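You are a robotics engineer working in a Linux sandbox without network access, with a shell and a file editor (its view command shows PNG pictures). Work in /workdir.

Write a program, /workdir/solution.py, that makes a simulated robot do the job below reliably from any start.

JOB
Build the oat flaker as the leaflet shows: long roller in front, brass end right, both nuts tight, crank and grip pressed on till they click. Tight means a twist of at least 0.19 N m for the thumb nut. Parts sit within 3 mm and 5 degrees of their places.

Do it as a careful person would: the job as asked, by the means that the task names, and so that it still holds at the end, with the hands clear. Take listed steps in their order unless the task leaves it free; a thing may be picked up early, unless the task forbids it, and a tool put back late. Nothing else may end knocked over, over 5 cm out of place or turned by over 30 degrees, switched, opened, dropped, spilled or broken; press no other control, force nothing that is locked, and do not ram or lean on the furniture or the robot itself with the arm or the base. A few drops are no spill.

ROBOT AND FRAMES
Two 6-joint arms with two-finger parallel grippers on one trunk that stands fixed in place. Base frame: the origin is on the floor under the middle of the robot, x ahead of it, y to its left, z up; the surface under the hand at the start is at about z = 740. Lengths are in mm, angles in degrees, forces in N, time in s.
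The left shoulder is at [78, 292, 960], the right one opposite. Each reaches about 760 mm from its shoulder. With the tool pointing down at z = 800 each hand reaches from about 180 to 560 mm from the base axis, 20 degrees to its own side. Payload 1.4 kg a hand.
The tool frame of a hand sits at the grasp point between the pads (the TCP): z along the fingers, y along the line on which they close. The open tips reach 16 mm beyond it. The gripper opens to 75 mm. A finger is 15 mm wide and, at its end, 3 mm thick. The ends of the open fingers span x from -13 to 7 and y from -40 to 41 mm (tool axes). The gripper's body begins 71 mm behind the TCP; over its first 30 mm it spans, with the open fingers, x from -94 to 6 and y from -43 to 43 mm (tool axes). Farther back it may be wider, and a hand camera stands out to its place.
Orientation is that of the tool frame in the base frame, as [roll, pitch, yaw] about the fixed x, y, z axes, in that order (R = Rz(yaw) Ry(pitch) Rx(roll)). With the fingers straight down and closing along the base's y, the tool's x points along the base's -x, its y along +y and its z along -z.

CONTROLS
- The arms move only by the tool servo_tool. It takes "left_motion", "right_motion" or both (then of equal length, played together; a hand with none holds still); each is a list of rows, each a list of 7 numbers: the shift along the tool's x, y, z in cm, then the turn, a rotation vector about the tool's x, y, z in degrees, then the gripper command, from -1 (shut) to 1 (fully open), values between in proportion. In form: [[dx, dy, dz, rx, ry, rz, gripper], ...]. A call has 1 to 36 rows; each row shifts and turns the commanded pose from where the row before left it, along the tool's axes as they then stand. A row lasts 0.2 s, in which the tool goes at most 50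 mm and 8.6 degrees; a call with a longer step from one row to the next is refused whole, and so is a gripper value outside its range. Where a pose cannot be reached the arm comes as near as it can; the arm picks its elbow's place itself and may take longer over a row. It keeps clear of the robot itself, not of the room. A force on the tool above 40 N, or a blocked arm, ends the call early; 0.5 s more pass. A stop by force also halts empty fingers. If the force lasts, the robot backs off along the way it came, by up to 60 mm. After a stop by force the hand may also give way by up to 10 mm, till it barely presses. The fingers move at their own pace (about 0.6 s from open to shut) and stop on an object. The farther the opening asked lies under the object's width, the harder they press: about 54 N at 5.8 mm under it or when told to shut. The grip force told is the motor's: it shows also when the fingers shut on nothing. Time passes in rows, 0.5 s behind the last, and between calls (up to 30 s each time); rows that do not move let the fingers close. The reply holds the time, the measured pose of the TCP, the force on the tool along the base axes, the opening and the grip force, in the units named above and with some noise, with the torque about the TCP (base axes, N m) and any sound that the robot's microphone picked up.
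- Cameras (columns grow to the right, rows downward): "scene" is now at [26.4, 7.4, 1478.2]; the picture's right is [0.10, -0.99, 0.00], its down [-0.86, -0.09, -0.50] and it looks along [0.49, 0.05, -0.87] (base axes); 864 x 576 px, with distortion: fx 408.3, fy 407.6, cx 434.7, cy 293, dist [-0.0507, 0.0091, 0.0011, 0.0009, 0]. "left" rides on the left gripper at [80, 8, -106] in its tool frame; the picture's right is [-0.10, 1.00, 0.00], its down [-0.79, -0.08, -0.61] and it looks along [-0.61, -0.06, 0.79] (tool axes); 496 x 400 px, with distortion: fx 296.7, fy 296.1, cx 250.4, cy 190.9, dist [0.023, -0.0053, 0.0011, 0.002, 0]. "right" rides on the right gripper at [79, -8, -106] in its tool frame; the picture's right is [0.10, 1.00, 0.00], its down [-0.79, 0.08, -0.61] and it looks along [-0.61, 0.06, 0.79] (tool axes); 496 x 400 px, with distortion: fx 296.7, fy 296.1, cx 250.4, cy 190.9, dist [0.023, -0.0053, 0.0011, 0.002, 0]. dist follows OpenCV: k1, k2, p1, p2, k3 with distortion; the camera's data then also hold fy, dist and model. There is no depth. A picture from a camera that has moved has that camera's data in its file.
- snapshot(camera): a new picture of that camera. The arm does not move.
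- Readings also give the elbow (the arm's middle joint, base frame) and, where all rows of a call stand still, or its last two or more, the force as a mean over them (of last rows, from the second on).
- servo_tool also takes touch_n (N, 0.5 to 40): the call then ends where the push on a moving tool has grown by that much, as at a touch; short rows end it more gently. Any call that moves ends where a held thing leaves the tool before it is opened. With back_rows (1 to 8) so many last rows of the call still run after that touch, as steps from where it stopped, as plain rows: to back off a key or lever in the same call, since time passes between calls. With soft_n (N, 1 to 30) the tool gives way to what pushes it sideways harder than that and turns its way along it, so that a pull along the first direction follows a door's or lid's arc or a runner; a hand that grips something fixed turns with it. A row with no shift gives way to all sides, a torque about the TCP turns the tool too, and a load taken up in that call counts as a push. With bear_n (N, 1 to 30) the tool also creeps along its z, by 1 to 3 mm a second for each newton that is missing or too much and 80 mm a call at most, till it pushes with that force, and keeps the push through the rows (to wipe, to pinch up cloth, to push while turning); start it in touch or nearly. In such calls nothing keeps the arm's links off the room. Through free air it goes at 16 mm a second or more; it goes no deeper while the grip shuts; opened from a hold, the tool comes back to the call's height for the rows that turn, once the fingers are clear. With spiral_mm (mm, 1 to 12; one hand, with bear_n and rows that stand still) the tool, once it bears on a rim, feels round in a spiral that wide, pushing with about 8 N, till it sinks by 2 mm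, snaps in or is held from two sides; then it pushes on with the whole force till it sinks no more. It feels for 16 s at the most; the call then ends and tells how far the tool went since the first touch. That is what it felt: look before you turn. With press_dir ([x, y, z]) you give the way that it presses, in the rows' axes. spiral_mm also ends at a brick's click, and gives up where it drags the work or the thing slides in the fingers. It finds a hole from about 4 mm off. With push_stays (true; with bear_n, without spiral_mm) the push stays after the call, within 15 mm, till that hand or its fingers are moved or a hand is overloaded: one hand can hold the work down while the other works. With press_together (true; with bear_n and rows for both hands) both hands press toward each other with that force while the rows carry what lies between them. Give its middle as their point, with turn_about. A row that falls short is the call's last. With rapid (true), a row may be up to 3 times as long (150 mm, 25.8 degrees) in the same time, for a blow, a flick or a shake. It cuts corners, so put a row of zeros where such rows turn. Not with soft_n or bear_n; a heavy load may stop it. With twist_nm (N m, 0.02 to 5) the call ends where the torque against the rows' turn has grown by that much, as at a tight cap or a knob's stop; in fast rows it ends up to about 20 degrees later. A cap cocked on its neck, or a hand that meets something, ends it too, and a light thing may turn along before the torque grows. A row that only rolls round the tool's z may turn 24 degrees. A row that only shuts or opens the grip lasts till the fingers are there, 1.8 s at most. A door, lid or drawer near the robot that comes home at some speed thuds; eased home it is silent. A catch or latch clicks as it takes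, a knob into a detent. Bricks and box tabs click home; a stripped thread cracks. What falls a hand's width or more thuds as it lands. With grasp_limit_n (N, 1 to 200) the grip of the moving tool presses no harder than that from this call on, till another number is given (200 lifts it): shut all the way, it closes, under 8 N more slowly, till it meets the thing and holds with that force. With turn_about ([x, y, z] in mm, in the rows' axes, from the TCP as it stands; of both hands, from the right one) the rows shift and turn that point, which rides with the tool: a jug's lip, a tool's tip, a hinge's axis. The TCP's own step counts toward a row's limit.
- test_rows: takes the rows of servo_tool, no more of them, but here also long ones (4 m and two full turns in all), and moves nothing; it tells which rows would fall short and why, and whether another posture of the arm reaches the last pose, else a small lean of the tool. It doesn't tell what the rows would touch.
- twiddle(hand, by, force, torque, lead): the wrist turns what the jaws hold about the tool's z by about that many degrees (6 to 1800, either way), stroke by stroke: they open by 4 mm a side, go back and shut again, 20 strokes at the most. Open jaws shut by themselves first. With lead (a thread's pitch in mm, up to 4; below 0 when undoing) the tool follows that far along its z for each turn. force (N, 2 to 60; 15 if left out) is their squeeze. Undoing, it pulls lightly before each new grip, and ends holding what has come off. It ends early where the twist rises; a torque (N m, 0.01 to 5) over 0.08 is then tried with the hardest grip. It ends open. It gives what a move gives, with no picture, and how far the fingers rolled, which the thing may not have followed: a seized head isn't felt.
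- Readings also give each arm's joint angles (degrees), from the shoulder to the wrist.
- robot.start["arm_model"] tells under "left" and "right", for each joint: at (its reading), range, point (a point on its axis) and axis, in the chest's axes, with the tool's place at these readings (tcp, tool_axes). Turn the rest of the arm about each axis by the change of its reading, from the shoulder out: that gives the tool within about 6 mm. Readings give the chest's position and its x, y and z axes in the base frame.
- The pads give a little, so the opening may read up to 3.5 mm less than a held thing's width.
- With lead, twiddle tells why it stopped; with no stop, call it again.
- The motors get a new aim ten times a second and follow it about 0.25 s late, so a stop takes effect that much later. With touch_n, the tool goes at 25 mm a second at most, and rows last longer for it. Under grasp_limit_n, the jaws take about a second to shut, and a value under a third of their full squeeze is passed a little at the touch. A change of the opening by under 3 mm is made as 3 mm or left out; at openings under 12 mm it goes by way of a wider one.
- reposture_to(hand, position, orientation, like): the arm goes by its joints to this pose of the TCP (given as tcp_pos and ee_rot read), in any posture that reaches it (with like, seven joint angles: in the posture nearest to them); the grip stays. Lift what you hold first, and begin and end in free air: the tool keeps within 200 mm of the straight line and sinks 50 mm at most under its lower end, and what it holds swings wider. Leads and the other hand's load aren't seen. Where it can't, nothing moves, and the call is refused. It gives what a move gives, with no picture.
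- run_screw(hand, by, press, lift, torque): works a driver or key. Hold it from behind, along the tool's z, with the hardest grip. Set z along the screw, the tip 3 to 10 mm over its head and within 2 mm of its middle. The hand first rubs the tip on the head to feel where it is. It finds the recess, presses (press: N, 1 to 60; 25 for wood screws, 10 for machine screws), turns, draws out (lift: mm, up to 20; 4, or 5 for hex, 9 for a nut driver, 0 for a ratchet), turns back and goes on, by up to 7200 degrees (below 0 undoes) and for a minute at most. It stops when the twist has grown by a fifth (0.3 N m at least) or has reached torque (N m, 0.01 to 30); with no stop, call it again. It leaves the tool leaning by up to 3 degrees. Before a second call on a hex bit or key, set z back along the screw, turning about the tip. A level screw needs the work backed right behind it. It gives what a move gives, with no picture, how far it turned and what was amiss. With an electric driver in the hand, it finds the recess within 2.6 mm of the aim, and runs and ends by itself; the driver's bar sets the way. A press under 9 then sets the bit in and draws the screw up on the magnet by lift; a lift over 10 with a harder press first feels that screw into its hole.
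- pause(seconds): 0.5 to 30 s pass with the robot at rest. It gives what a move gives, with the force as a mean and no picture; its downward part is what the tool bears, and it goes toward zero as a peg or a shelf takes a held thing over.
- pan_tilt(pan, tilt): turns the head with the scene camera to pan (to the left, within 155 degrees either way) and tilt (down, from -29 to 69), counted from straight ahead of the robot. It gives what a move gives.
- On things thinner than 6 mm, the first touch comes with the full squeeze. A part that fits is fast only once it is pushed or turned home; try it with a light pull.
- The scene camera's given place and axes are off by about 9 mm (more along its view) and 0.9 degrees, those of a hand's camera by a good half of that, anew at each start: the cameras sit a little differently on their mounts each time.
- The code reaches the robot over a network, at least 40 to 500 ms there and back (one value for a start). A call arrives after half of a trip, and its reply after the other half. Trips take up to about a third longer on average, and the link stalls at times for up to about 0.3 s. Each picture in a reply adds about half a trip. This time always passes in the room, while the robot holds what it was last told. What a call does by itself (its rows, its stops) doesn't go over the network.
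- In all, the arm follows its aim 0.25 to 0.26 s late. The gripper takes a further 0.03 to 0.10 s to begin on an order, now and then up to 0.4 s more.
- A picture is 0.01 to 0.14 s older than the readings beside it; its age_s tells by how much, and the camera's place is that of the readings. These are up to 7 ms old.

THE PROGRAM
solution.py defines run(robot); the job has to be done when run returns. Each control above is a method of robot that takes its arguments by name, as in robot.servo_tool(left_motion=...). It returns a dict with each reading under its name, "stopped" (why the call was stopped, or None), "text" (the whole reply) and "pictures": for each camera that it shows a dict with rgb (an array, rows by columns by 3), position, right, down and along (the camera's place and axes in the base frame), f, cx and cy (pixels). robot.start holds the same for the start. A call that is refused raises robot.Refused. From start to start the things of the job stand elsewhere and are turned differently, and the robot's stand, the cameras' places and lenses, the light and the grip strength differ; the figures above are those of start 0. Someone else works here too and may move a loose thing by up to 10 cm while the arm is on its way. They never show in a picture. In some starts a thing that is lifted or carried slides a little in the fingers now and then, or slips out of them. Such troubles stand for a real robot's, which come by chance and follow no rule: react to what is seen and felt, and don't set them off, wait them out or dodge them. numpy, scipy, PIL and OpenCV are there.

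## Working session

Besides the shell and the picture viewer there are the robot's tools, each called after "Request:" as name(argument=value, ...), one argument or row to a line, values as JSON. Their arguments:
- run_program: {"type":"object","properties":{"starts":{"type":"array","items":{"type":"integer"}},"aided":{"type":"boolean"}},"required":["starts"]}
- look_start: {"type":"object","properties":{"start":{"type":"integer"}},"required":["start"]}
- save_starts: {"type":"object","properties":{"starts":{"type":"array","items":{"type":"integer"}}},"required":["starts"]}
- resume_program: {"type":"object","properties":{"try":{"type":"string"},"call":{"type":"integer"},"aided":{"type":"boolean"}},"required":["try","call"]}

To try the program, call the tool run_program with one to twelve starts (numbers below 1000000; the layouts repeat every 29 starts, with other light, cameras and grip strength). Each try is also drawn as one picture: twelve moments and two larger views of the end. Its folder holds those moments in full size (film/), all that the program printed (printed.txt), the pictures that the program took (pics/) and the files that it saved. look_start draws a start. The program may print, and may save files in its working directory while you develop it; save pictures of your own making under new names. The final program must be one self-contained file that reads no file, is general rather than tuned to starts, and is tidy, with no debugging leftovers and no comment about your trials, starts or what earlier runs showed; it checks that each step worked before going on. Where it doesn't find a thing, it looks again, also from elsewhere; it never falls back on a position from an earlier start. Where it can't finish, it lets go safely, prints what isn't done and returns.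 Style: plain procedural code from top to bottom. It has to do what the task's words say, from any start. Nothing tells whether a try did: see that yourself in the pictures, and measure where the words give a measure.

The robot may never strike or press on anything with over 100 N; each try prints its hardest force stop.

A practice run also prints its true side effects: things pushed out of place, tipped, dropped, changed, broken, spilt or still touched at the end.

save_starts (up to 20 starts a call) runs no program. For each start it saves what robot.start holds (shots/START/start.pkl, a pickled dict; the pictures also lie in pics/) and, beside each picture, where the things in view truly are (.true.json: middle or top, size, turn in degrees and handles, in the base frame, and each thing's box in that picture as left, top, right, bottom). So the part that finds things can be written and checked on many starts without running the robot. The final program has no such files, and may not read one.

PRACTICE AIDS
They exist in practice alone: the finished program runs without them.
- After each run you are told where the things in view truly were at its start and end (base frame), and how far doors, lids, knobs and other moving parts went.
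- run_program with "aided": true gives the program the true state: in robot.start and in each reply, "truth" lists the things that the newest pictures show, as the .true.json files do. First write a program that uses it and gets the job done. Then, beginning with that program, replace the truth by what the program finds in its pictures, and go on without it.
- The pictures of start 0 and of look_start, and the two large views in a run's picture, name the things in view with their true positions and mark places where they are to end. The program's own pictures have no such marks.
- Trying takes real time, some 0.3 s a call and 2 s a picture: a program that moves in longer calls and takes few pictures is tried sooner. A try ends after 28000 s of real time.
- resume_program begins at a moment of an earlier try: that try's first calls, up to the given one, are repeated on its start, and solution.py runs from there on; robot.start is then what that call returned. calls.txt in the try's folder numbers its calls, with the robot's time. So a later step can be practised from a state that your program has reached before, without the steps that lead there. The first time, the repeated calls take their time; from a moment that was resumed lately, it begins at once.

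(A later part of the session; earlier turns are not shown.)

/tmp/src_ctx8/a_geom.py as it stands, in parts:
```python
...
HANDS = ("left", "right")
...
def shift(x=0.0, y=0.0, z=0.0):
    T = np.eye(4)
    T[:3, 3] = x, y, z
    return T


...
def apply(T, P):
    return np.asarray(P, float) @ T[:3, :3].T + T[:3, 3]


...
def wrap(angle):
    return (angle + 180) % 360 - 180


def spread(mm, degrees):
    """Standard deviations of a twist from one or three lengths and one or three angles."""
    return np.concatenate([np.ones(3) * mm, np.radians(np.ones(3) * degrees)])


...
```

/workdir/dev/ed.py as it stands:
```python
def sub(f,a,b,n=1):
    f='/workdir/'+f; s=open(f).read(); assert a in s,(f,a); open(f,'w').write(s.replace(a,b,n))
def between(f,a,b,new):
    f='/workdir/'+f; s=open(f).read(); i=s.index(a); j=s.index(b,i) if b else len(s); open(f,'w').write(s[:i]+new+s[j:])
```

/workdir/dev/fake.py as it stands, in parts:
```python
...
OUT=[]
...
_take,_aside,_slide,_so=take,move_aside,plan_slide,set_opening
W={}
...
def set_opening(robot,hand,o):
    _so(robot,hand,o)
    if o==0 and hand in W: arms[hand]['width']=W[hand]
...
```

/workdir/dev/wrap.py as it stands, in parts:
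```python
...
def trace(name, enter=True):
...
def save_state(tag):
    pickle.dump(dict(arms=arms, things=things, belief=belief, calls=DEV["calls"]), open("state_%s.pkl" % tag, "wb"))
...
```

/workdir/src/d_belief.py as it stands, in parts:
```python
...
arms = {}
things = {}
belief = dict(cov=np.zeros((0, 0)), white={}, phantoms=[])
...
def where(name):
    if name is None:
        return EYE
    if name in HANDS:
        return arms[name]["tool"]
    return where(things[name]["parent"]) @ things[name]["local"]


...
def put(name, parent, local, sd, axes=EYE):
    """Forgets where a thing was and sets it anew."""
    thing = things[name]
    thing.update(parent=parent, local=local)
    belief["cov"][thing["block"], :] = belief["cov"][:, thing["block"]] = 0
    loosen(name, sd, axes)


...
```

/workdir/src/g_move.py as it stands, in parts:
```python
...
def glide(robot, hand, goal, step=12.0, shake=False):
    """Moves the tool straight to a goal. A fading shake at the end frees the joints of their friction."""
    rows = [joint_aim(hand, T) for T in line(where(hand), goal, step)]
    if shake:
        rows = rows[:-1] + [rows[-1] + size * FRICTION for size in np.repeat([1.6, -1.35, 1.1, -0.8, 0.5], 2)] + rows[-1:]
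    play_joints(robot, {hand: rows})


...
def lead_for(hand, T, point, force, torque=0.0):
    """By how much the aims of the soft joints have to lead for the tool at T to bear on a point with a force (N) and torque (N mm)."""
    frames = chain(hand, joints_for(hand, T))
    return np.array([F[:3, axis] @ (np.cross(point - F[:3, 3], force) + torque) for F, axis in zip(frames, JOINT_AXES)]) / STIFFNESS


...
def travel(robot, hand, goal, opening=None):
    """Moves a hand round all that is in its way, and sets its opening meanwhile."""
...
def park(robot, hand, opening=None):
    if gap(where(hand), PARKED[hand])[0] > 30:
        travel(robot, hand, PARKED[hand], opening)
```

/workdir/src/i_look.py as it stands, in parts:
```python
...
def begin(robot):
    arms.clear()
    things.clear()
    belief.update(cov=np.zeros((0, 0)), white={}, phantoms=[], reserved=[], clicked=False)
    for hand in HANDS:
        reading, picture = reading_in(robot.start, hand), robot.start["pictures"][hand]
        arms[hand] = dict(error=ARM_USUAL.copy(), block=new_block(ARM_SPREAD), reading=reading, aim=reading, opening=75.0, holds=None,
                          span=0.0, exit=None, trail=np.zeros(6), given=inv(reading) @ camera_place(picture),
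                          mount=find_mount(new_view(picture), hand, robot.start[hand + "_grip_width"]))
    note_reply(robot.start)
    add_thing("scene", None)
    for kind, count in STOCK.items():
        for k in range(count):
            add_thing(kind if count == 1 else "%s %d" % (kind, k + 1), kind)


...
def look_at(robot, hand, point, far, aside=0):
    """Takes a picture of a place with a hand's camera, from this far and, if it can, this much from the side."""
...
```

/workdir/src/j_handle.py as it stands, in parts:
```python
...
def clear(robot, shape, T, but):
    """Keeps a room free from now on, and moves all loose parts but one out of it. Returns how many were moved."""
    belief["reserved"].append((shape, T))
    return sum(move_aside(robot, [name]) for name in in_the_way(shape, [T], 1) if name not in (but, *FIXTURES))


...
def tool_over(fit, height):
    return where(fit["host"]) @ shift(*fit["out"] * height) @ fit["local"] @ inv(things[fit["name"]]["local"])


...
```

```bash
cd /workdir; cat dev/wrap.py dev/trace.txt dev/build.py dev/fake.py dev/fake2.py dev/all.sh dev/ed.py
```

```text
# ================= dev wrapper (not part of the final program)
import pickle, time, traceback, base64, zlib, os
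np.set_printoptions(precision=1, suppress=True, linewidth=250)
DEV = dict(depth=0, calls=0, view=None, t=0.0, f=None, truth=None)
def log(*a):
    if DEV["f"] is None: DEV["f"] = open("log.txt", "w")
    print("%4d %5.0f %s%s" % (DEV["calls"], DEV["t"], " " * DEV["depth"], " ".join(map(str, a))), file=DEV["f"], flush=True)
def tw(T):
    d = untwist(T); return np.r_[d[:3], np.degrees(d[3:])]
def flush_view():
    v = DEV["view"]
    if v is None: return
    DEV["view"] = None
    try:
        back = inv(camera_of(v))
        rec = dict(call=v["call"], snap=DEV["snaps"], rides=v["rides"], mount=v["mount"], cam=camera_of(v), truth=v["truth"], lens={k: v[k] for k in ("f", "fy", "cx", "cy", "dist")},
                   things={n: (t["kind"], back @ where(n), t["parent"]) for n, t in things.items() if t["found"]},
                   width={h: arms[h]["width"] for h in HANDS}, tool={h: where(h) for h in HANDS}, reading={h: arms[h]["reading"] for h in HANDS})
        with open("looks.pkl", "ab") as f: pickle.dump(rec, f)
    except Exception: traceback.print_exc()
class Spy:
    def __init__(s, r): s.r = r; s.start = r.start; s.Refused = r.Refused
    def __getattr__(s, k):
        f = getattr(s.r, k)
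        def g(**kw):
            flush_view()
            out = f(**kw); DEV["calls"] += 1; DEV["snaps"] = DEV.get("snaps", 0) + (k == "snapshot"); DEV["t"] = out.get("time_s", DEV["t"]); DEV["truth"] = out.get("truth")
            if k not in ("snapshot", "servo_tool") or out.get("stopped") or "out of reach" in out["text"] or any(w in out["text"] for w in ("click", "thud", "crack", "sound")):
                log("CALL", k, {a: b for a, b in kw.items() if "motion" not in a}, "|", " ".join(l for l in out["text"].split("\n") if not l.startswith(("left_", "right_", "chest", "head", "time_s")))[:700])
            if k != "snapshot":
                with open("calls.pkl", "ab") as f2: pickle.dump((DEV["calls"], k, kw, {a: b for a, b in out.items() if a not in ("pictures", "truth")}, {h: arms[h]["aim"] for h in arms}), f2)
            return out
        return g
def short(a):
    if isinstance(a, Spy): return ""
    if isinstance(a, dict) and "rgb" in a: return ""
    if isinstance(a, dict) and "side" in a: return "[%s side%d h%d]" % (a["hand"], a["side"], a["height"])
    if isinstance(a, dict) and "opening" in a: return "[%s g%d open%.0f cost%.1f way%s]" % (a["hand"], a["g"], a["opening"], a["cost"], np.round(a["way"]))
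    if isinstance(a, dict) and "host" in a: return "<%s>" % a["name"]
    if isinstance(a, dict) and "merit" in a: return "q%.2f c%.2f m%.2f" % (a["quality"], a.get("colour", 0), a["merit"])
    if isinstance(a, dict): return str({k: round(float(v), 2) for k, v in a.items()}) if all(np.isscalar(v) and not isinstance(v, str) for v in a.values()) else "{..}"
    if isinstance(a, np.ndarray) and a.ndim == 1 and a.size > 3: return "%.0f..%.0f" % (a[0], a[-1])
    if isinstance(a, list) and len(a) > 6 and np.isscalar(a[0]): return "%.0f*%d" % (a[0], len(a))
    if isinstance(a, np.ndarray): return str(np.round(a[:3, 3])) if a.shape == (4, 4) else str(np.round(a)) if a.size < 4 else ""
    if isinstance(a, (list, tuple, set)): return "(" + ",".join(short(x) for x in list(a)[:4]) + ")"
    return "%.1f" % a if isinstance(a, float) else str(a)
def fit_state(fit):
    T = inv(where(fit["host"]) @ fit["local"]) @ where(fit["name"]); R = fit["local"][:3, :3]; d = tw(T); a = arms[fit["hand"]]
    return "off %s rot %s F %s" % (R @ d[:3], R @ d[3:], np.round(a["force"]))
def trace(name, enter=True):
    f = globals().get(name)
    if f is None: return
    def g(*a, **kw):
        t0 = time.process_time(); args = " ".join(filter(None, map(short, a)))
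        if enter: log(name, args); DEV["depth"] += 1
        try: out = f(*a, **kw)
        finally: DEV["depth"] -= enter
        dt = time.process_time() - t0
        fit = [x for x in a if isinstance(x, dict) and "host" in x and things[x["name"]]["parent"] in HANDS]
        if not enter or out is not None or fit: log(name, args if not enter else "", "->", short(out) if out is not None else "", fit_state(fit[0]) if fit else "", "(%.0fs)" % dt if dt > 2 else "")
        return out
    globals()[name] = g
for _n in "survey refresh hunt take set_down move_aside fetch insert pass_gate slide_to let_go check_seated check_place wiggle".split() + EXTRA_TRACE: trace(_n)
for _n in "search travel push inspect common_grasp stopover set_opening".split() + EXTRA_LEAF: trace(_n, False)
_look, _track, _confirm = look, track, confirm
def look(robot, camera):
    v = _look(robot, camera); v["call"] = DEV["calls"]; v["truth"] = DEV["truth"]; DEV["view"] = v; return v
def track(view, name, mover, *a, **kw):
    b = inv(camera_of(view)) @ where(name); out = _track(view, name, mover, *a, **kw)
    log("track", name, out, " ".join(DEV.get("j", [])[-2:]), "moved", tw(inv(b) @ inv(camera_of(view)) @ where(name))); return out
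_judged = judged
def judged(*a, **kw):
    f = _judged(*a, **kw); DEV["j"] = DEV.get("j", [])[-1:] + ["m%.2f/q%.2f/L%d/s%.0f" % (f["merit"], f["quality"], f["length"], f.get("strain", 0))]; return f
def confirm(view, names, *a, **kw):
    out = _confirm(view, names, *a, **kw)
    if out: log("confirm", " ".join("%s:%.2f" % (n.replace(" ", ""), m) for n, m in out.items()))
    return out
def save_state(tag):
    pickle.dump(dict(arms=arms, things=things, belief=belief, calls=DEV["calls"]), open("state_%s.pkl" % tag, "wb"))
def load_state(robot):
    s = pickle.loads(zlib.decompress(base64.b85decode(STATE)))
    arms.update(s["arms"]); things.update(s["things"]); belief.update(s["belief"]); DEV["calls"] = s["calls"]; belief.setdefault("clicks", 0)
    for a in arms.values(): a.setdefault("exit", None); a.setdefault("trail", np.zeros(6))
    for t in things.values(): t.setdefault("vouched", False)
_run, _begin, _survey = run, begin, survey
def _marked(k, step):
    def g(robot, *a):
        if not FIRST <= k <= LAST: return
        log("==== STEP", k, STEPS[k][0]); t0 = time.time()
        try: step(robot, *a)
        except Mishap as e:
            log("MISHAP", e); DEV["mis", k] = DEV.get(("mis", k), 0) + 1
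            if DEV["mis", k] > int(MOST):
                if k < 9: raise RuntimeError("too many mishaps: %s" % e)
                log("==== SKIPPED", k); print("skipped", k); return
            raise
        log("==== DONE", k, "%.0fs" % (time.time() - t0)); save_state("%02d" % (k + 1)); DEV["done"] = k
    return g
def run(robot):
    global begin, survey, STEPS
    robot = Spy(robot); t0 = time.time()
    if STATE: begin, survey = load_state, lambda robot: None
    else:
        def survey(robot): _survey(robot); save_state("00")
    ALL = [(s[0], _marked(k, s[1]), *s[2:]) for k, s in enumerate(STEPS)]
    names = STEPS
    class Part(list):
        def __iter__(s): return iter(ALL[FIRST:LAST + 1])
    STEPS = Part(names)
    try: (AFTER or _run)(robot)
    except Exception:
        log(traceback.format_exc()); print(traceback.format_exc()[-500:])
    flush_view(); save_state("end")
    print("last step done", DEV.get("done"), "calls", DEV["calls"], "real %.0f cpu %.0f sim %.0f" % (time.time() - t0, time.process_time(), DEV["t"]))
look_at slide_base recover put_away enter slide_home press_home slip_on find_swing start_box clear reach_for
tie_in plan_slide lead
# build.py final | build.py dev [last] | build.py resume RUN FIRST [last] ; env AFTER=file defines AFTER(robot)
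import sys,glob,os,pickle,zlib,base64
code=''.join(open(f).read() for f in sorted(glob.glob('/workdir/src/[a-y]_*.py')))
if sys.argv[1]!='final':
    state,first,last=None,0,99
    if sys.argv[1]=='resume':
        tag=sys.argv[3]; raw=open('/workdir/runs/%s/state_%s.pkl'%(sys.argv[2],tag if not tag.isdigit() else '%02d'%int(tag)),'rb').read(); state=base64.b85encode(zlib.compress(raw)); first=int(tag) if tag.isdigit() else 0
        print('resume at call',pickle.loads(raw)['calls']); last=int(sys.argv[4]) if len(sys.argv)>4 else 99
    elif len(sys.argv)>2: last=int(sys.argv[2])
    code+=('\nSTATE=%r\nFIRST,LAST=%d,%d\nAFTER=None\nMOST='+os.environ.get('MOST','6')+'\nEXTRA_TRACE=%r\nEXTRA_LEAF=%r\n')%(state,first,last,open('/workdir/dev/trace.txt').readline().split(),open('/workdir/dev/trace.txt').readlines()[1].split())+open('/workdir/dev/wrap.py').read()
    if os.environ.get('AFTER'): code+=open(os.environ['AFTER']).read()
compile(code,'solution.py','exec'); open('/workdir/solution.py','w').write(code)
# offline dry run of the planning: kinematic robot, no pictures.  fake.py layouts...
exec(open('/workdir/dev/base.py').read())
import traceback
sys.path.insert(0,'/workdir/dev'); from lay import layout
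KIND={'flaker base':'base','flaker cheek':'cheek','bearing keeper':'keeper','bronze bearing':'bearing','short roller':'short','long roller':'long','flaker deck':'deck','flaker hopper':'hopper','flaker hopper lid':'lid','flake box':'box','thumb nut':'nut'}
OUT=[]
def setup(s):
    arms.clear(); things.clear(); belief.update(cov=np.zeros((0,0)),white={},phantoms=[],reserved=[],clicks=0)
    f='/workdir/dev/states/%d.pkl'%s
    for h in HANDS:
        arms[h]=dict(error=ARM_USUAL.copy(),block=new_block(ARM_SPREAD),reading=PARKED[h],aim=PARKED[h],opening=75.,width=75.,holds=None,span=0.,busy=False,exit=None,trail=np.zeros(6),force=np.zeros(3)); note_reading(h,PARKED[h])
    add_thing('scene',None)
    for kind,count in STOCK.items():
        for k in range(count): add_thing(kind if count==1 else '%s %d'%(kind,k+1),kind)
    def place(kind,T):
        n=[n for n in missing() if things[n]['kind']==kind]
        if n: lay(n[0],T,.5,.5); things[n[0]]['found']=True
    if os.path.exists(f):
        for n,t in pickle.load(open(f,'rb'))['things'].items():
            if t['found']: place(t['kind'],t['local'])
    else:
        for x in layout(s):
            k=KIND.get(x['name'])
            if k:
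                T=turn(2,x['yaw']+(90 if k in('long','short') else 0))@PARTS[k]['rests'][0]; c=apply(T,PARTS[k]['mid']); place(k,shift(x['centre'][0]-c[0],x['centre'][1]-c[1],TABLE)@T)
        m=(middle_of('short')+apply(where('long'),(0,0,0)))/2; place('rack',shift(m[0],m[1],TABLE)@turn(2,heading(where('short')[:3,0])))
        b=where('base')[:3,3]; place('leaflet',shift(b[0]+180,b[1],TABLE)@turn(2,-90))
        rng=np.random.default_rng(s)
        for n in missing():
            k=things[n]['kind']
            if k:
                for _ in range(999):
                    T=shift(rng.uniform(320,480),rng.uniform(-350,100),TABLE)@turn(2,rng.uniform(0,360))@PARTS[k]['rests'][rng.integers(PARTS[k]['usual']) if k=='grip' else 0]
                    if all(clearance(PARTS[k],T,o,U,30)>=30 for o,U in known_shapes(n)): place(k,T); break
    note_bench()
def play(robot,paths,**kw):
    for h,p in paths.items():
        T=p[-1].copy(); u,_,v=np.linalg.svd(T[:3,:3]); T[:3,:3]=u@v; arms[h]['aim']=T; note_reading(h,T); arms[h]['width']=max(arms[h]['opening'],arms[h]['span'],5.7)
    return dict(text='',stopped=None)
look=lambda *a:None
track_loose=track_held=inspect=lambda *a:True
confirm=check_place=lambda *a:None
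def refresh(robot):
    for h in HANDS: park(robot,h)
def check_seated(robot,fit,seat,*a): put(fit['name'],fit['host'],seat,spread(.3,.3)); things[fit['name']]['placed']=True
settle=lambda robot,hand,goal,*a,**k: glide(robot,hand,goal)
def insert(robot,fit,gates,*a):
    travel(robot,fit['hand'],tool_over(fit,gates[0]+22)); glide(robot,fit['hand'],tool_over(fit,0)); T=where(fit['hand'])
    OUT.append('%s%d'%(fit['hand'][0],np.degrees(np.arccos(min(1,-T[2,2])))))
_take,_aside,_slide,_so=take,move_aside,plan_slide,set_opening
W={}
def take(robot,name,hold,out):
    W[hold['hand']]=grasps_of(PARTS[things[name]['kind']])['width'][hold['g']]; _take(robot,name,hold,out); W.clear()
def set_opening(robot,hand,o):
    _so(robot,hand,o)
    if o==0 and hand in W: arms[hand]['width']=W[hand]
_sd=set_down
def set_down(robot,name,hold): OUT.append('~'+name[:4]+'%d'%grasps_of(PARTS[things[name]['kind']])['fault'][hold['g']]); _sd(robot,name,hold)
def plan_slide(path,*a):
    g,c=_slide(path,*a); OUT.append('S%d/%d(%s)'%(c,len(path),','.join("%d@%d"%(x["height"],np.degrees(np.arccos(-x["axes"][2,2]))) for x in g))); return g,c
if os.path.exists('/workdir/dev/fake2.py'): exec(open('/workdir/dev/fake2.py').read())
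def keep(f): pickle.dump(dict(arms=arms,things=things,belief=belief),open(f,'wb'))
def back(s,k):
    S=pickle.load(open('/tmp/fk/%d_%d.pkl'%(s,k),'rb')); arms.clear(); things.clear(); arms.update(S['arms']); things.update(S['things']); belief.update(S['belief'])
os.makedirs('/tmp/fk',exist_ok=True)
if __name__=='__main__':
  for s in map(int,sys.argv[1:]):
    setup(s); OUT.clear(); t0=time.time(); worst=0; first=int(os.environ.get('F',0))
    if first:
        if not os.path.exists('/tmp/fk/%d_%d.pkl'%(s,first)): continue
        back(s,first)
    for k,(label,step,*d) in list(enumerate(STEPS))[first:int(os.environ.get('N',99))]:
        t1=time.time(); keep('/tmp/fk/%d_%d.pkl'%(s,k))
        try: refresh(None); step(None,*d); worst=max(worst,time.time()-t1)
        except Mishap as e: OUT.append('\n   FAIL %d %s: %s'%(k,label,e)); keep('/tmp/fk/%d_99.pkl'%s); break
    print(s,'%.0fs/%.0f'%(time.time()-t0,worst),' '.join(OUT),flush=True)
log=lambda *a:None
track=lambda *a:True
find_bore=lambda robot:None
def find_swing(robot):
    look_at(robot, "right", apply(where("base"), (105, -5, 75)), 240, 35); put('crank','long',shift(86),spread(.3,.3))
def _note(fit): T=where(fit['hand']); OUT.append('%s%d'%(fit['hand'][0],np.degrees(np.arccos(min(1,-T[2,2])))))
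def enter(robot,fit,gate): glide(robot,fit['hand'],tool_over(fit,gate-3)); _note(fit)
line_up=lambda robot,fit,h: _note(fit)
def lead(robot,fit,heights,*a): glide(robot,fit['hand'],tool_over(fit,heights[-1]))
def twiddle(robot,hand,**k):
    n=[n for n,t in things.items() if t['kind']=='nut' and t['parent']=='base' and not t['placed']][0]; things[n]['local'][2,3]=137.9; arms[hand]['opening']=32; return dict(text='twist')
cd /workdir; export OMP_NUM_THREADS=1 OPENBLAS_NUM_THREADS=1
python3 dev/fake.py $(seq 0 2 28) > /tmp/a.txt 2>&1 & python3 dev/fake.py $(seq 1 2 28) > /tmp/b.txt 2>&1; wait; cat /tmp/a.txt /tmp/b.txt
def sub(f,a,b,n=1):
    f='/workdir/'+f; s=open(f).read(); assert a in s,(f,a); open(f,'w').write(s.replace(a,b,n))
def between(f,a,b,new):
    f='/workdir/'+f; s=open(f).read(); i=s.index(a); j=s.index(b,i) if b else len(s); open(f,'w').write(s[:i]+new+s[j:])
```

```bash
cd /workdir; cat src/k_base.py src/b_model.py src/e_vision.py; cat dev/base.py dev/after_g.py dev/after_k.py
```

```text
# ------------------------------------------------------------------ sliding the base to where both hands reach over it

ROD_OPENING = 24.0
ROD_HOLDS = ((65, 48), (85, 38), (85, 62), (105, 25), (105, 50), (105, 68))
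WORK_ROOM = hull_of([box((-100, 110), (-130, 75), (0, 20))], 8.0)


def base_path(site, bend):
    """The poses that the base passes: it comes nearer first and, with a bend, goes sideways late. A small turn is made on the way,
    a large one at the site."""
    start = where("base")
    yaw, swing = heading(start[:3, 0]), wrap(heading(site[:3, 0]) - heading(start[:3, 0]))
    early = swing if abs(swing) < 35 else 0
    steps = np.linspace(0, 1, 1 + int(max(gap(start, site)[0] / 25 + 0.55, abs(early) / 10 + 0.5)))
    path = [shift(*start[:2, 3] + share ** np.array([1 / bend, bend]) * (site - start)[:2, 3], TABLE) @ turn(2, yaw + share * early) for share in steps]
    return path + [site @ turn(2, angle) for angle in np.linspace(early - swing, 0, 1 + int(abs(swing - early) / 12))[1:]]


def choose_site():
    """The place for the base and the bend of its way there with the least to clear away."""
    def cost(site, bend):
        return abs(site[1, 3] - 50) / 70 + bend / 2 + sum(50 if name in FIXTURES else 1 + PARTS[things[name]["kind"]]["radius"] / 50
                                                          for name in in_the_way(PARTS["base"], base_path(site, bend), 18))

    return min(((shift(405, y, TABLE) @ turn(2, -90), bend) for y in range(-20, 101, 10) for bend in (1, 1.5)), key=lambda way: cost(*way))


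def on_rod(grip, base):
    return shift(*apply(base, (45 * grip["side"], 0, grip["height"]))) @ grip["axes"]


def rod_grips(hand, path):
    """Ways for a hand to hold a rod, each with its shapes at the poses of the path that it can follow."""
    world, grips = surroundings(hand, ("base",), PARKED[OTHER[hand]]), []
    worlds = [bounded(world["items"] + [(PARTS["base"], T, 0.0)]) for T in path]
    for side, swing, (height, tilt) in itertools.product(BOTH, range(10, 100, 20), ROD_HOLDS):
        grip = dict(hand=hand, side=side, height=height, opening=ROD_OPENING, shapes=[],
                    axes=turn(2, -swing * SIDE[hand]) @ turn(1, -tilt) @ DOWN @ shift(1.5, 0, -5))
        grip["way"] = -STANDOFF * grip["axes"][:3, 2]
        for T, there in zip(path, worlds):
            tool = on_rod(grip, T)
            shapes = robot_shapes(hand, tool, ROD_OPENING)
            if min(slack(hand, tool), slack(hand, shift(*grip["way"]) @ tool)) < 3 or room(shapes, there, 7) < 7:
                break
            grip["shapes"].append(shapes)
        grips.append(grip)
    return grips


def plan_slide(path):
    """Grips on the rods, and how many poses of the path they can take the base through. One hand alone only draws it a little nearer."""
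    lefts, rights = (rod_grips(hand, path) for hand in HANDS)
    pairs = [(left, right) for left in lefts for right in rights if left["side"] != right["side"]]
    best, most = None, 1

    def merit(grips, count):
        return count - sum(grip["height"] for grip in grips) / 250

    for pair in sorted(pairs, key=lambda pair: -merit(pair, min(len(grip["shapes"]) for grip in pair))):
        steps = list(zip(pair[0]["shapes"], pair[1]["shapes"]))
        if best and merit(pair, len(steps)) <= merit(best, most):
            break
        count = next((k for k, (left, right) in enumerate(steps) if room(left, bounded(right), 20) < 20), len(steps))
        if count > 1 and (not best or merit(pair, count) > merit(best, most)):
            best, most = pair, count
    if best:
        return best, most
    singles = [grip for grip in lefts + rights if len(grip["shapes"]) > 3 and gap(path[0], path[3])[0] > 40]
    if not singles:
        raise Mishap("the rods of the base cannot be reached")
    way = (path[3] - path[0])[:3, 3]
    return [min(singles, key=lambda grip: grip["height"] + (grip["axes"][:3, 2] - grip["side"] * path[0][:3, 0]) @ way)], 4


def slide_base(robot, grips, path):
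    """Takes hold of the rods and slides the base along the path; it is too heavy to lift."""
    hands = [grip["hand"] for grip in grips]
    for hand, grip in zip(hands, grips):
        travel(robot, hand, outside(grip, on_rod(grip, where("base"))), ROD_OPENING)
        arms[hand]["hold"] = grip
        check_place(robot, hand, "base")
        settle(robot, hand, shift(*grip["way"]) @ on_rod(grip, where("base")), tries=1)
        settle(robot, hand, on_rod(grip, where("base")), 3.0, 3.0)
        set_opening(robot, hand, 0)
        if not 3 < arms[hand]["width"] < 8:
            raise Mishap("the fingers missed a rod")
    try:
        rows = {hand: [joint_aim(hand, on_rod(grip, blend(A, B, share))) for A, B in zip(path, path[1:]) for share in (0.25, 0.5, 0.75, 1)]
                for hand, grip in zip(hands, grips)}
        play_joints(robot, rows)
        behind = {hand: rows[hand][-1] - joint_aim(hand, where(hand)) for hand in hands}
        play_joints(robot, {hand: [rows[hand][-1] + share * behind[hand] for share in np.linspace(0.15, 1, 7)] for hand in hands})
        relax(robot, *hands)
    finally:
        rods = {grip["side"]: apply(where(grip["hand"]), (-1.5, 0, 5)) for grip in grips}
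        across = rods[1] - rods[-1] if len(rods) > 1 else 90 * where("base")[:3, 0]
        middle = np.mean([rod - side * across / 2 for side, rod in rods.items()], axis=0)
        lay("base", shift(*middle[:2], TABLE) @ turn(2, heading(across)), 3.0, 3.0)
        for hand, grip in zip(hands, grips):
            arms[hand]["exit"] = outside(grip, where(hand))
    for hand in hands[::-1]:
        set_opening(robot, hand, ROD_OPENING)
        glide(robot, hand, arms[hand]["exit"], 10)
        track_loose(look(robot, hand), "base")
        park(robot, hand)


def place_base(robot):
    """Clears a way and brings the base before the robot, front forward."""
    site, bend = choose_site()
    for _ in range(20):
        if gap(where("base"), site)[0] < 12 and gap(where("base"), site)[1] < 6:
            belief["reserved"] = [(WORK_ROOM, where("base"))]
            things["base"]["placed"] = True
            return
        path = base_path(site, bend)
        belief["reserved"] = [(PARTS["base"], T) for T in path] + [(WORK_ROOM, site)]
        blockers = set(in_the_way(PARTS["base"], path, 18))
        if not move_aside(robot, sorted(blockers - set(FIXTURES))):
            refresh(robot)
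            if blockers.issuperset(in_the_way(PARTS["base"], path, 18)):
                grips, count = plan_slide(path)
                slide_base(robot, grips, path[:count])
    raise Mishap("the base did not get to its place")


# Each material's colours beside the table's: a tolerance and a line of (log R/G, log B/G, log G) from lit to shaded.
PALETTE = dict(paper=(0.12, (-0.05, 0.1, 0.35), (0.05, -0.05, -0.1), (0.1, -0.1, -1.0)),
               cream=(0.06, (0.02, -0.04, 0.15), (0.08, -0.14, -0.3), (0.12, -0.17, -1.2)),
               steel=(0.09, (-0.06, 0.14, 0.25), (0.03, -0.02, -0.6), (0.2, -0.2, -1.1)),
               wood=(0.1, (0.11, -0.23, 0.12), (0.33, -0.38, -0.65), (0.6, -0.7, -1.6), (0.6, -0.4, -2.3)),
               green=(0.13, (-0.2, -0.1, -0.45), (-0.42, -0.2, -1.0), (-0.15, -0.15, -2.2)),
               bronze=(0.19, (0.3, -0.3, -0.6), (0.5, -0.55, -1.0), (0.62, -1.05, -1.3), (0.85, -0.6, -2.1), (0.6, 0.0, -2.8)),
               brass=(0.13, (0.08, -0.33, 0.05), (0.3, -0.7, -0.7), (0.42, -1.1, -1.2), (0.4, -0.7, -1.9)),
               brown=(0.13, (0.2, -0.08, -0.7), (0.4, -0.27, -1.1), (0.4, -0.22, -1.8), (0.2, 0.0, -2.6)),
               red=(0.16, (0.42, -0.12, -0.25), (0.8, -0.35, -0.8), (1.1, -0.55, -1.5), (1.1, -0.2, -2.4)))


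def model(solids, holes=(), step=2.5):
    """A shape with the edges that show in pictures and coloured points on its faces.

    An edge row holds: point, direction, the normals of both faces, whether it is a facet of a round face, length.
    """
    shape = hull_of(solids, 3.0)
    rows = []
    for s in solids:
        for a, b, first, second, smooth in s["edges"]:
            a, b = s["points"][a], s["points"][b]
            length = np.linalg.norm(b - a)
            n = max(1, round(length / step))
            rows += [[*(a + (b - a) * (k + 0.5) / n), *(b - a) / length, *first, *second, smooth, length / n] for k in range(n)]
    rows = np.array(rows)
    angle = (np.arange(24)[:, None] + 0.5) * np.pi / 12
    around = rows[:, None, :3] + 0.2 * (np.cos(angle) * rows[:, None, 6:9] + np.sin(angle) * np.cross(rows[:, 3:6], rows[:, 6:9])[:, None])
    deep = depth(shape["planes"], around.reshape(-1, 3))
    inside = (deep.min(0) < 0).reshape(-1, 24)
    colours = np.array([s["colour"] for s in solids])[deep.argmin(0)].reshape(-1, 24)
    mixed = np.array([len(set(c[i])) > 1 for c, i in zip(colours, inside)])
    rows = rows[~inside.all(1) & ((inside.sum(1) != 12) | mixed | (rows[:, 12] > 0))]
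    rows = rows[np.sort(np.unique(np.round(rows[:, :3] * 2), axis=0, return_index=True)[1])]
    for axis, centre, radius, at in holes:
        P = ring(axis, centre, radius, at, 12)
        along = (np.roll(P, -1, 0) - np.roll(P, 1, 0)) / radius
        rows = np.vstack([rows, np.c_[P, along, np.zeros((12, 7)), np.full(12, radius / 2)]])
    corners = np.vstack([s["faces"][0] for s in solids])
    normals = np.vstack([s["faces"][1] for s in solids])
    paint = np.concatenate([[list(PALETTE).index(s["colour"])] * len(s["faces"][1]) for s in solids])
    area = np.linalg.norm(np.cross(corners[:, 1] - corners[:, 0], corners[:, 2] - corners[:, 0]), axis=1) / 2
    picks = np.searchsorted(np.cumsum(area), (np.arange(900) + 0.5) / 900 * area.sum())
    P = np.einsum("ni,nik->nk", np.random.default_rng(0).dirichlet(np.ones(3), 900), corners[picks])
    outer = depth(shape["planes"], P + 0.3 * normals[picks]).min(0) > 0
    return dict(shape, edge=rows, skin=P[outer], normals=normals[picks][outer], paint=paint[picks][outer], patch=area.sum() / 900,
                sights={})


# ------------------------------------------------------------------ matching shapes to pictures

def camera_place(picture):
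    u, _, v = np.linalg.svd(np.array([picture["right"], picture["down"], picture["along"]]).T)
    T = shift(*picture["position"])
    T[:3, :3] = u @ v
    return T


def pixels(view, Q):
    z = np.maximum(Q[..., 2], 1.0)
    x, y = Q[..., 0] / z, Q[..., 1] / z
    k1, k2, p1, p2 = view["dist"][:4]
    r = np.minimum(x * x + y * y, 2.5)
    gain = 1 + k1 * r + k2 * r * r
    return np.stack([view["f"] * (x * gain + 2 * p1 * x * y + p2 * (r + 2 * x * x)) + view["cx"],
                     view["fy"] * (y * gain + p1 * (r + 2 * y * y) + 2 * p2 * x * y) + view["cy"]], -1)


def hidden(shape, T, Q):
    """Which points Q, in the camera's frame, lie behind the shape at pose T."""
    out = np.zeros(len(Q), bool)
    middle = apply(T, shape["mid"])
    share = np.clip(Q @ middle / (Q * Q).sum(1), 0, 1)
    near = np.linalg.norm(Q * share[:, None] - middle, axis=1) < shape["radius"]
    if near.any():
        planes = shape["planes"]
        ahead = planes[:, :, :3] @ (T[:3, :3].T @ T[:3, 3]) - planes[:, :, 3] - 0.2
        pace = planes[:, :, :3] @ (Q[near] @ T[:3, :3]).T
        share = ahead[:, :, None] / np.where(np.abs(pace) < 1e-9, 1e-9, pace)
        enters = np.where(pace <= -1e-9, share, 0).max(1)
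        leaves = np.where(pace > -1e-9, share, 1).min(1)
        out[near] = (np.maximum(enters, 0) < np.minimum(leaves, 1)).any(0)
    return out


def in_sight(view, Q, chosen, covers):
    """Of the chosen points, those that are in the picture and not covered."""
    uv = pixels(view, Q)
    height, width = view["rgb"].shape[:2]
    chosen = np.flatnonzero(chosen & (Q[:, 2] > 20) & (uv > 2).all(1) & (uv < (width - 3, height - 3)).all(1))
    for shape, T in covers:
        if len(chosen):
            chosen = chosen[~hidden(shape, T, Q[chosen])]
    return chosen, uv[chosen]


def seen_edges(view, shape, T, covers):
    """The edge points of a shape that show: index, pixel, normal in the picture and length in pixels."""
    edge, R = shape["edge"], T[:3, :3]
    Q = apply(T, edge[:, :3])
    outline = (edge[:, 6:9] @ R.T * Q).sum(1) * (edge[:, 9:12] @ R.T * Q).sum(1) < 0
    index, uv = in_sight(view, Q, outline | (edge[:, 12] == 0), [(shape, T), *covers])
    along = (pixels(view, Q[index] + 0.1 * edge[index, 3:6] @ R.T) - uv) * 10
    scale = np.linalg.norm(along, axis=1) + 1e-9
    return index, uv, along[:, ::-1] * (-1, 1) / scale[:, None], scale * edge[index, 13]


def seen_skin(view, shape, T, covers):
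    """The face points of a shape that show: index, pixel and area in pixels."""
    Q = apply(T, shape["skin"])
    facing = -(shape["normals"] @ T[:3, :3].T * Q).sum(1)
    index, uv = in_sight(view, Q, facing > 0, [(shape, T), *covers])
    return index, uv, shape["patch"] * view["f"] ** 2 * facing[index] / Q[index, 2] ** 3


def edge_slope(view, T, P, normal):
    """How far edge points move along their normals in the picture when the shape is twisted."""
    Q = apply(T, P)
    pull = normal * (view["f"], view["fy"]) / Q[:, 2:]
    pull = np.c_[pull, -(pull * Q[:, :2]).sum(1) / Q[:, 2]] @ T[:3, :3]
    return np.c_[pull, np.cross(P, pull)]


def edge_peaks(view, uv, normal, reach):
    """Places and strengths of the steps in brightness or colour along each normal."""
    s = np.arange(-reach - 1, reach + 1.01, 0.5)
    line = 0
    for aside in (-1.2, 0, 1.2):
        at = (uv[:, None] + s[:, None] * normal[:, None] + aside * (normal[:, ::-1] * (1, -1))[:, None]).astype(np.float32)
        line = line + cv2.remap(view["tone"], at[..., 0], at[..., 1], cv2.INTER_LINEAR, borderMode=cv2.BORDER_REPLICATE) / 3
    line = np.exp(line)
    step = np.linalg.norm(line[:, 2:] - line[:, :-2], axis=2)
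    before, here, after = step[:, :-2], step[:, 1:-1], step[:, 2:]
    peak = (here > before) & (here >= after)
    contrast = (here / line[:, 2:-2].mean(2)) ** 2
    return (s[2:-2] + 0.25 * peak * (before - after) / np.minimum(before - 2 * here + after, -1e-6),
            peak * contrast / (contrast + 0.06 ** 2))


def fit_edges(view, shape, T, expected, doubt, covers, widths=(3, 2, 1)):
    """Draws a shape onto the edges of the picture, held near its expected pose by the covariance `doubt`."""
    hold = np.linalg.inv(doubt + np.diag(spread(0.1, 0.05) ** 2))
    for width in widths:
        index, uv, normal, length = seen_edges(view, shape, T, covers)
        if length.sum() < 25:
            return dict(pose=T, quality=0.0, length=0.0)
        place, strength = edge_peaks(view, uv, normal, int(2.5 * width + 1))
        P, share, rows = shape["edge"][index, :3], np.minimum(length / 6, 1), np.arange(len(index))
        for narrow in (width, 0.8 * width, 0.65 * width):
            miss = place - ((pixels(view, apply(T, P)) - uv) * normal).sum(1)[:, None]
            match = strength * np.exp(-0.5 * (miss / narrow) ** 2)
            miss, match = miss[rows, match.argmax(1)], match.max(1)
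            slope = edge_slope(view, T, P, normal)
            weight = match * share / max(narrow, 0.7) ** 2
            info, pull = slope.T @ (slope * weight[:, None]), slope.T @ (weight * miss)
            step = np.linalg.solve(info + hold, pull - hold @ untwist(inv(expected) @ T))
            T = T @ twist(step)
    off = untwist(inv(expected) @ T)
    return dict(pose=T, quality=match @ share / share.sum(), length=length.sum(), info=info,
                pull=pull - info @ step + info @ off, strain=off @ hold @ off)


def edge_map(view, blur):
    """Edge strength for each of 12 directions of the normal, flattened."""
    if ("edges", blur) not in view:
        gx, gy = (cv2.Sobel(view["tone"], cv2.CV_32F, k, 1 - k, scale=1 / 8) for k in (1, 0))
        xx, yy, xy = (gx * gx).sum(2), (gy * gy).sum(2), (gx * gy).sum(2)
        layers = []
        for a in np.arange(12) * np.pi / 12:
            power = np.maximum(np.cos(a) ** 2 * xx + np.sin(a) ** 2 * yy + np.sin(2 * a) * xy, 0)
            layer = np.sqrt(power) / (np.sqrt(power) + 0.08) * (power / (xx + yy + 1e-9)) ** 4
            layer = cv2.dilate(layer.astype(np.float32), np.ones((2 * int(blur) - 1,) * 2, np.uint8))
            layers.append(cv2.GaussianBlur(layer, (0, 0), 0.8 * blur))
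        view["edges", blur] = np.array(layers)
    return view["edges", blur]


def thinned(weights, most):
    return np.searchsorted(np.cumsum(weights), (np.arange(most) + 0.5) / most * weights.sum())


def direction(normal):
    return np.round(np.arctan2(normal[:, 1], normal[:, 0]) * 12 / np.pi).astype(int) % 12


def look_up(maps, layer, uv):
    at = np.round(uv).astype(int)
    return maps[layer, np.clip(at[..., 1], 0, maps.shape[1] - 1), np.clip(at[..., 0], 0, maps.shape[2] - 1)]


def guesses(view, shape, T, doubt, covers, count=4):
    """The poses within the doubt about T whose edges match the picture best."""
    index, uv, normal, length = seen_edges(view, shape, T, covers)
    if length.sum() < 25:
        return []
    few = thinned(length, 120)
    P, normal = shape["edge"][index[few], :3], normal[few]
    root = np.linalg.cholesky(doubt + np.diag(spread(0.01, 0.01) ** 2))
    _, sizes, ways = np.linalg.svd(edge_slope(view, T, P, normal) @ root / np.sqrt(len(P)), full_matrices=False)
    if sizes[0] < 0.8:
        return [T]
    pitch = 1.5
    while np.prod(2 * np.floor(3.2 * sizes / pitch) + 1) > 30000:
        pitch *= 1.15
    grid = np.array(list(itertools.product(*[np.arange(-int(3.2 * s / pitch), int(3.2 * s / pitch) + 1) * pitch / s for s in sizes])))
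    grid = grid[(grid ** 2).sum(1) < 14]
    steps = grid @ ways @ root.T
    turned = np.cross(steps[:, None, 3:], P)
    Q = apply(T, P + steps[:, None, :3] + turned + np.cross(steps[:, None, 3:], turned) / 2)
    score = look_up(edge_map(view, 1 if pitch < 2.5 else 2 if pitch < 5 else 3), direction(normal), pixels(view, Q)).mean(1)
    score -= 0.002 * (grid ** 2).sum(1)
    found = []
    while len(found) < count and score.max() > 0:
        best = score.argmax()
        found.append(T @ twist(steps[best]))
        score[np.linalg.norm((grid - grid[best]) * sizes, axis=1) < 2 * pitch] = 0
    return found


def match_shape(view, shape, T, doubt, covers):
    fits = [fit_edges(view, shape, start, T, doubt, covers) for start in guesses(view, shape, T, doubt, covers)]
    return max(fits, key=lambda fit: fit["quality"] - 0.003 * fit.get("strain", 0), default=dict(quality=0.0, length=0.0))


def take_fit(fit, slope):
    """Feeds a fit into the filter; `slope` belongs to the pose that the fit was held to."""
    sizes, ways = np.linalg.eigh(fit["info"])
    root = (ways * np.sqrt(np.maximum(sizes, 1e-9))).T
    noise = 2 * np.eye(6) + root @ np.diag(spread(0.15, 0.1) ** 2) @ root.T
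    learn(root @ slope, np.linalg.solve(root.T, fit["pull"]), noise)


FINGER_OUTLINE = np.array([[4.43, 24.97, -60.0], [8.61, 23.29, -55.11], [7.74, 6.65, -12.86], [6.55, 2.5, 15.94],
                           [5.79, -0.03, 15.97], [-4.84, -0.03, 15.98], [-18.23, -0.11, 0.09],
                           [-36.24, 1.11, -19.99], [-54.53, 2.05, -41.99]])


def finger_edges(width):
    rows = []
    for side in (-1, 1):
        line = FINGER_OUTLINE * (1, side, 1) + (0, side * width / 2, 0)
        for a, b, n in zip(line, line[1:], (3, 14, 10, 2, 4, 5, 6, 6)):
            rows += [[*(a + (b - a) * (k + 0.5) / n), *(b - a) / np.linalg.norm(b - a), *[0] * 7, 3] for k in range(n)]
    return dict(edge=np.array(rows), mid=np.zeros(3), radius=0)


def find_mount(view, hand, width):
    """The place of a hand's camera, from the outline of the fingers in its picture."""
    fit = match_shape(view, finger_edges(width), inv(MOUNT[hand]), np.diag(spread((4, 4, 6), 0.3) ** 2), [])
    return inv(fit["pose"]) if fit["quality"] > 0.45 else None


FINGER_SHADES = {side: hull_of([solid([(x, side * y, z) for z, back, front, thick in cut for x in (back, front) for y in (-0.6, thick)])
                                for cut in (((17, -5.5, 7.3, 3.5), (-13, -31, 8.7, 7.7)),
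                                            ((-13, -31, 8.7, 7.7), (-55, -68, 9.5, 24.5), (-66, -94, 9.5, 26)))]) for side in (1, -1)}
RAIL_SHADE = hull_of([box((-20, 9.5), (-38, 27), (-80, -62))])
PALM_SHADE = hull_of([box((-94, -2), 48, (-110, -70))])


def own_shades(hand, width):
    """What a hand hides from its own camera, in the tool's frame."""
    rail = shift(y=width / 2) if hand == "left" else shift(y=11 - width / 2)
    return [(FINGER_SHADES[1], shift(y=width / 2)), (FINGER_SHADES[-1], shift(y=-width / 2)), (RAIL_SHADE, rail), (PALM_SHADE, EYE)]


def new_view(picture):
    return dict(picture, tone=cv2.GaussianBlur(np.log(picture["rgb"].astype(np.float32) + 30), (0, 0), 0.6))
import pickle,sys,time,glob,json,os
for f in sorted(glob.glob('/workdir/src/[a-y]_*.py')): exec(compile(open(f).read(),f,'exec'))
from scipy.spatial.transform import Rotation
np.set_printoptions(precision=2,suppress=True,linewidth=200)
def pose(r,h):
    T=shift(*r[h+'_tcp_pos']); T[:3,:3]=Rotation.from_euler('xyz',r[h+'_ee_rot'],degrees=True).as_matrix(); return T
src=open('/workdir/dev/off.py').read(); exec(src[src.index('def draw'):src.index('def setup')])
def load(run,tag='end'):
    s=pickle.load(open('/workdir/runs/%s/state_%s.pkl'%(run,tag),'rb')); arms.clear(); things.clear(); arms.update(s['arms']); things.update(s['things']); belief.update(s['belief'])
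def tw(T):
    d=untwist(T); return np.r_[d[:3],np.degrees(d[3:])]
STIFFNESS = np.radians([80, 80, 80, 10, 10, 10]) * 1000
FRICTION = np.array([0.25, 0.45, -0.45, 0.3, 0.25, 0.2])
def lead_for(hand, point, force, torque=0):
    frames = chain(hand, joints_for(hand, where(hand)))
    return np.array([F[:3, a] @ (np.cross(point - F[:3, 3], force) + torque) for F, a in zip(frames, JOINT_AXES)]) / STIFFNESS
def qrows(robot, hand, qs):
    aims=[arms[hand]["aim"]]
    for q in qs:
        T=chain(hand,q)[-1]; d,a=gap(aims[-1],T)
        aims+= line(aims[-1],T,30) if d>40 or a>8 else [T]
    return play(robot,{hand:aims[1:]})
def qof(hand,T): return joints_for(hand,reading_for(hand,T))
def steady(robot,hand,goal):
    arm=arms[hand]; q=qof(hand,goal)+arm["trail"]
    qrows(robot,hand,[q+a*FRICTION for a in np.repeat([1.7,-1.4,1.1,-.8,.5],2)]+[q])
    arm["trail"]=q-joints_for(hand,arm["reading"])
class Stop(Exception): pass
_pg=pass_gate
def pass_gate(robot,fit,gate):
    if gate>100: return _pg(robot,fit,gate)
    hand=fit["hand"]; arm=arms[hand]; rng=np.random.default_rng(2); way=inward(fit); u=np.cross(way,X); u/=np.linalg.norm(u); v=np.cross(way,u)
    arm["trail"]=joints_for(hand,arm["aim"])-joints_for(hand,arm["reading"])
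    steady(robot,hand,tool_over(fit,gate+4)); inspect(robot,fit); steady(robot,hand,tool_over(fit,gate+4)); inspect(robot,fit)
    trail=arm["trail"].copy(); log("trail",np.round(trail*10)); res={}
    for trial in range(8):
      for name in ("fade","fadeF","F2","F4","peck","F1"):
        e=rng.normal(size=3)*(.5,.5,.35); point=where(fit["name"])[:3,3]
        E=shift(*point+e[0]*u+e[1]*v)@twist(np.r_[0,0,0,np.radians(e[2])*way])@shift(*-point)
        def q(h): return qof(hand,E@tool_over(fit,h))+trail
        def F(f,a=0,b=0,m=0): return lead_for(hand,point,f*way+a*u+b*v,m*way)
        qrows(robot,hand,[q(gate+6)]*2+[q(gate+4)]); ph=rng.uniform(0,6.3,9); t0=DEV["t"]
        def wave(k,P,i): return np.sin(2*np.pi*k/np.array(P)+ph[i])
        for rep in range(4):
            ph=rng.uniform(0,6.3,9); n=20; rows=[]
            for k in range(n):
                s=k/(n-1); dith=FRICTION*wave(k,[5.3,4,4,6.1,4.6,7.3],[0,1,1,2,3,4])
                if name=="fade": rows.append(q(gate+2-6*s)+dith*(2.4-1.4*s))
                if name=="fadeF": rows.append(q(gate+2-4*s)+F(1.2*s)+dith*(2.4-1.4*s))
                if name in("F1","F2","F4"):
                    f=int(name[1]); A=(0.4+0.6*f)*(1-.6*s)
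                    rows.append(q(gate-1)+F(f,A*wave(k,6.1,5),A*wave(k,4.6,6),(150+50*f)*wave(k,9.7,7))+dith*(1,1,1,0,0,0)*1.3)
            if name=="peck":
                for p in range(4):
                    e=rng.normal(size=3)*(.7,.7,.5); D=shift(*point+e[0]*u+e[1]*v)@twist(np.r_[0,0,0,np.radians(e[2])*way])@shift(*-point)
                    qrows(robot,hand,[qof(hand,D@E@tool_over(fit,h))+trail for h in (gate+4,gate+4,gate,gate-3,gate-6)])
                    if height_of(fit)<gate-1.8: break
            else: qrows(robot,hand,rows+[q(gate-3)+F(1.5)]*2)
            log(name,rep,fit_state(fit))
            if height_of(fit)<gate-1.8: break
        res.setdefault(name,[]).append((rep+1 if height_of(fit)<gate-1.8 else 0,round(DEV["t"]-t0)))
      log(res)
    print(res); raise RuntimeError("end")
def AFTER(robot):
    begin(robot); h="right"; arm=arms[h]; rng=np.random.default_rng(1); out=[]
    def at(q): return chain(h,q)[-1]
    def fade(aim,amps):
        q=joints_for(h,aim); sg=np.array([1,1,-1,1,1,1.])
        return [at(q+a*sg) for a in amps]+[aim]
    PAT=dict(none=[],fast=[1,-.85,.7,-.55,.4,-.25,.1],slow=[.8,.8,-.6,-.6,.45,.45,-.3,-.3,.15,.15],fast2=[2,-1.7,1.4,-1.1,.8,-.5,.2],tri=[.8,0,-.7,0,.6,0,-.5,0,.4,0,-.3,0,.2],one=[.8,.8,0,-.3])
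    T=shift(470,-420,900)@turn(2,-15)@turn(1,-25)@DOWN
    travel(robot,h,T,0); c=arm["aim"]
    for name,amps in PAT.items():
        for k in range(8):
            aim=shift(*rng.normal(size=3)*2)@c@twist(np.r_[0,0,0,rng.normal(size=3)*.008])
            r=play(robot,{h:fade(aim,amps)}); out.append(("B",name,aim,arm["reading"],r[h+"_ft_force"],r[h+"_torque"]))
    for tilt,swing,roll in ((0,0,0),(40,0,0),(35,45,0),(30,-10,70)):
        T=shift(480,-420,790)@turn(2,-15+swing)@turn(1,-tilt)@DOWN@turn(2,roll)
        travel(robot,h,T,0); settle(robot,h,T,2,2,2)
        T=shift(z=TABLE+4-apply(T,(0,0,16))[2])@T; glide(robot,h,T); settle(robot,h,T,1,1,2); c=arm["aim"]
        r=play(robot,{h:fade(c,PAT["slow"])}); out.append(("A0",(tilt,swing,roll),c,arm["reading"],r[h+"_ft_force"],r[h+"_torque"]))
        for d,w in (((0,0,-15),0),((0,0,-30),0),((8,0,-30),0),((-8,0,-30),0),((0,8,-30),0),((0,-8,-30),0),((0,0,-45),0),((0,0,-20),0)):
            aim=shift(*d)@c
            r=play(robot,{h:line(arm["aim"],aim,8)+fade(aim,PAT["slow"])+[aim]}); out.append(("A",(tilt,swing,roll),aim,arm["reading"],r[h+"_ft_force"],r[h+"_torque"]))
        play(robot,{h:line(arm["aim"],shift(z=40)@c,10)})
    pickle.dump(out,open("k.pkl","wb"))
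```

```bash
cd /workdir; export OMP_NUM_THREADS=1 OPENBLAS_NUM_THREADS=1
python3 - <<'E'
exec(open('dev/ed.py').read())
sub('dev/fake.py',"clicks=0","clicked=False")
sub('dev/fake.py',"busy=False,","")
sub('dev/fake.py',"force=np.zeros(3))","force=np.zeros(3),torque=np.zeros(3))")
between('dev/fake.py',"look=lambda","_take,_aside",'''look=lambda *a:None
track_loose=track_held=inspect=is_in_place=lambda *a:True
confirm=lambda *a:None
def refresh(robot):
    for h in HANDS: park(robot,h)
def find_among(view,name,host,poses,sd):
    put(name,host,poses[0],spread(.3,.3)); return True
settle=lambda robot,hand,goal,*a,**k: glide(robot,hand,goal)
def insert(robot,fit):
    travel(robot,fit['hand'],tool_over(fit,fit['gates'][0]+22)); glide(robot,fit['hand'],tool_over(fit,5 if things[fit['name']]['kind']=='nut' else 0)); T=where(fit['hand'])
    OUT.append('%s%d'%(fit['hand'][0],np.degrees(np.arccos(min(1,-T[2,2]))))); belief['clicked']=False
''')
sub('dev/fake.py','''def set_opening(robot,hand,o):
    _so(robot,hand,o)
    if o==0 and hand in W: arms[hand]['width']=W[hand]''','''def set_opening(robot,hand,o,*a):
    _so(robot,hand,o,*a)
    if o==0 and hand in W: arms[hand]['width']=W[hand]''')
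open('dev/fake2.py','w').write('''log=lambda *a:None
track=lambda *a:True
find_bore=lambda robot:None
after_tight=lambda *a:None
def find_swing(robot):
    look_at(robot, "right", apply(where("base"), (105, -5, 75)), 240, 35); put('crank','long',shift(86),spread(.3,.3))
_rd,_ns,_pc,_sg,_pp=run_down,nut_stroke,press_crank,squeeze_grip,press_pose
TW=[0]
def twist_felt(hand): TW[0]+=.08; return TW[0]
def run_down(robot,name,seat):
    W.update(left=24,right=24); TW[0]=0; h=_rd(robot,name,seat); W.clear(); return h
def nut_stroke(name,seat):
    h,g=_ns(name,seat); OUT.append('N%s%d'%(h[0],len(g)*6)); return h,g
def press_pose(hand,name,point,way):
    T=_pp(hand,name,point,way); OUT.append('P%s%d/%.2f'%(hand[0],np.degrees(np.arccos(min(1,T[:3,2]@way))),np.linalg.norm(lead_for(hand,T,point,way)[3:]))); return T
def press_crank(robot): _pc(robot); belief['clicked']=True
def squeeze_grip(robot): _sg(robot); belief['clicked']=True
''')
open('dev/trace.txt','w').write('''look_at slide_base recover put_away slide_in slide_on line_up slip_on find_swing start_box clear reach_for run_down press_crank touch squeeze_grip uncover is_in_place
tie_in plan_slide lead find_among
''')
sub('dev/wrap.py','''    if isinstance(a, dict) and "opening" in a: return "[%s g%d open%.0f cost%.1f way%s]" % (a["hand"], a["g"], a["opening"], a["cost"], np.round(a["way"]))''',
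'''    if isinstance(a, dict) and "opening" in a: return "[%s g%d open%.0f cost%.1f way%s]" % (a["hand"], a.get("g", -1), a["opening"], a.get("cost", 0), np.round(a["way"]))''')
sub('dev/wrap.py','"survey refresh hunt take set_down move_aside fetch insert pass_gate slide_to let_go check_seated check_place wiggle"','"survey refresh hunt take set_down move_aside fetch insert let_go check_seated"')
sub('dev/wrap.py','belief.setdefault("clicks", 0)','belief.setdefault("clicked", False)')
sub('dev/wrap.py','def save_state(tag):','def after_tight(robot, hand): pass\ndef save_state(tag):')
E
python3 dev/fake.py 0 1
```

```text
0 23s/6 ~bear0 ~bear0 ~nut 0 S5/5(65@48,65@48) l29 l29 l15 r29 l0 l15 l21 l59 l15 ~keep4 l15 r30 l0 Nl234 l0 Nl114 ~box0 ~grip0 l30 Pl15/0.04 Pr21/0.13 r44 
   FAIL 15 grip: there is no room to press the grip on
1 27s/6 ~bear0 ~bear0 ~grip0 ~nut 0 S7/7(65@48,65@48) l29 l29 l15 l29 l15 l30 l21 l60 l45 l45 r29 l0 Nl234 ~nut 0 l0 Nl42 ~box0 ~lid0 r29 Pl15/0.06 Pr21/0.12 ~grip0 r44 
   FAIL 15 grip: there is no room to press the grip on
```

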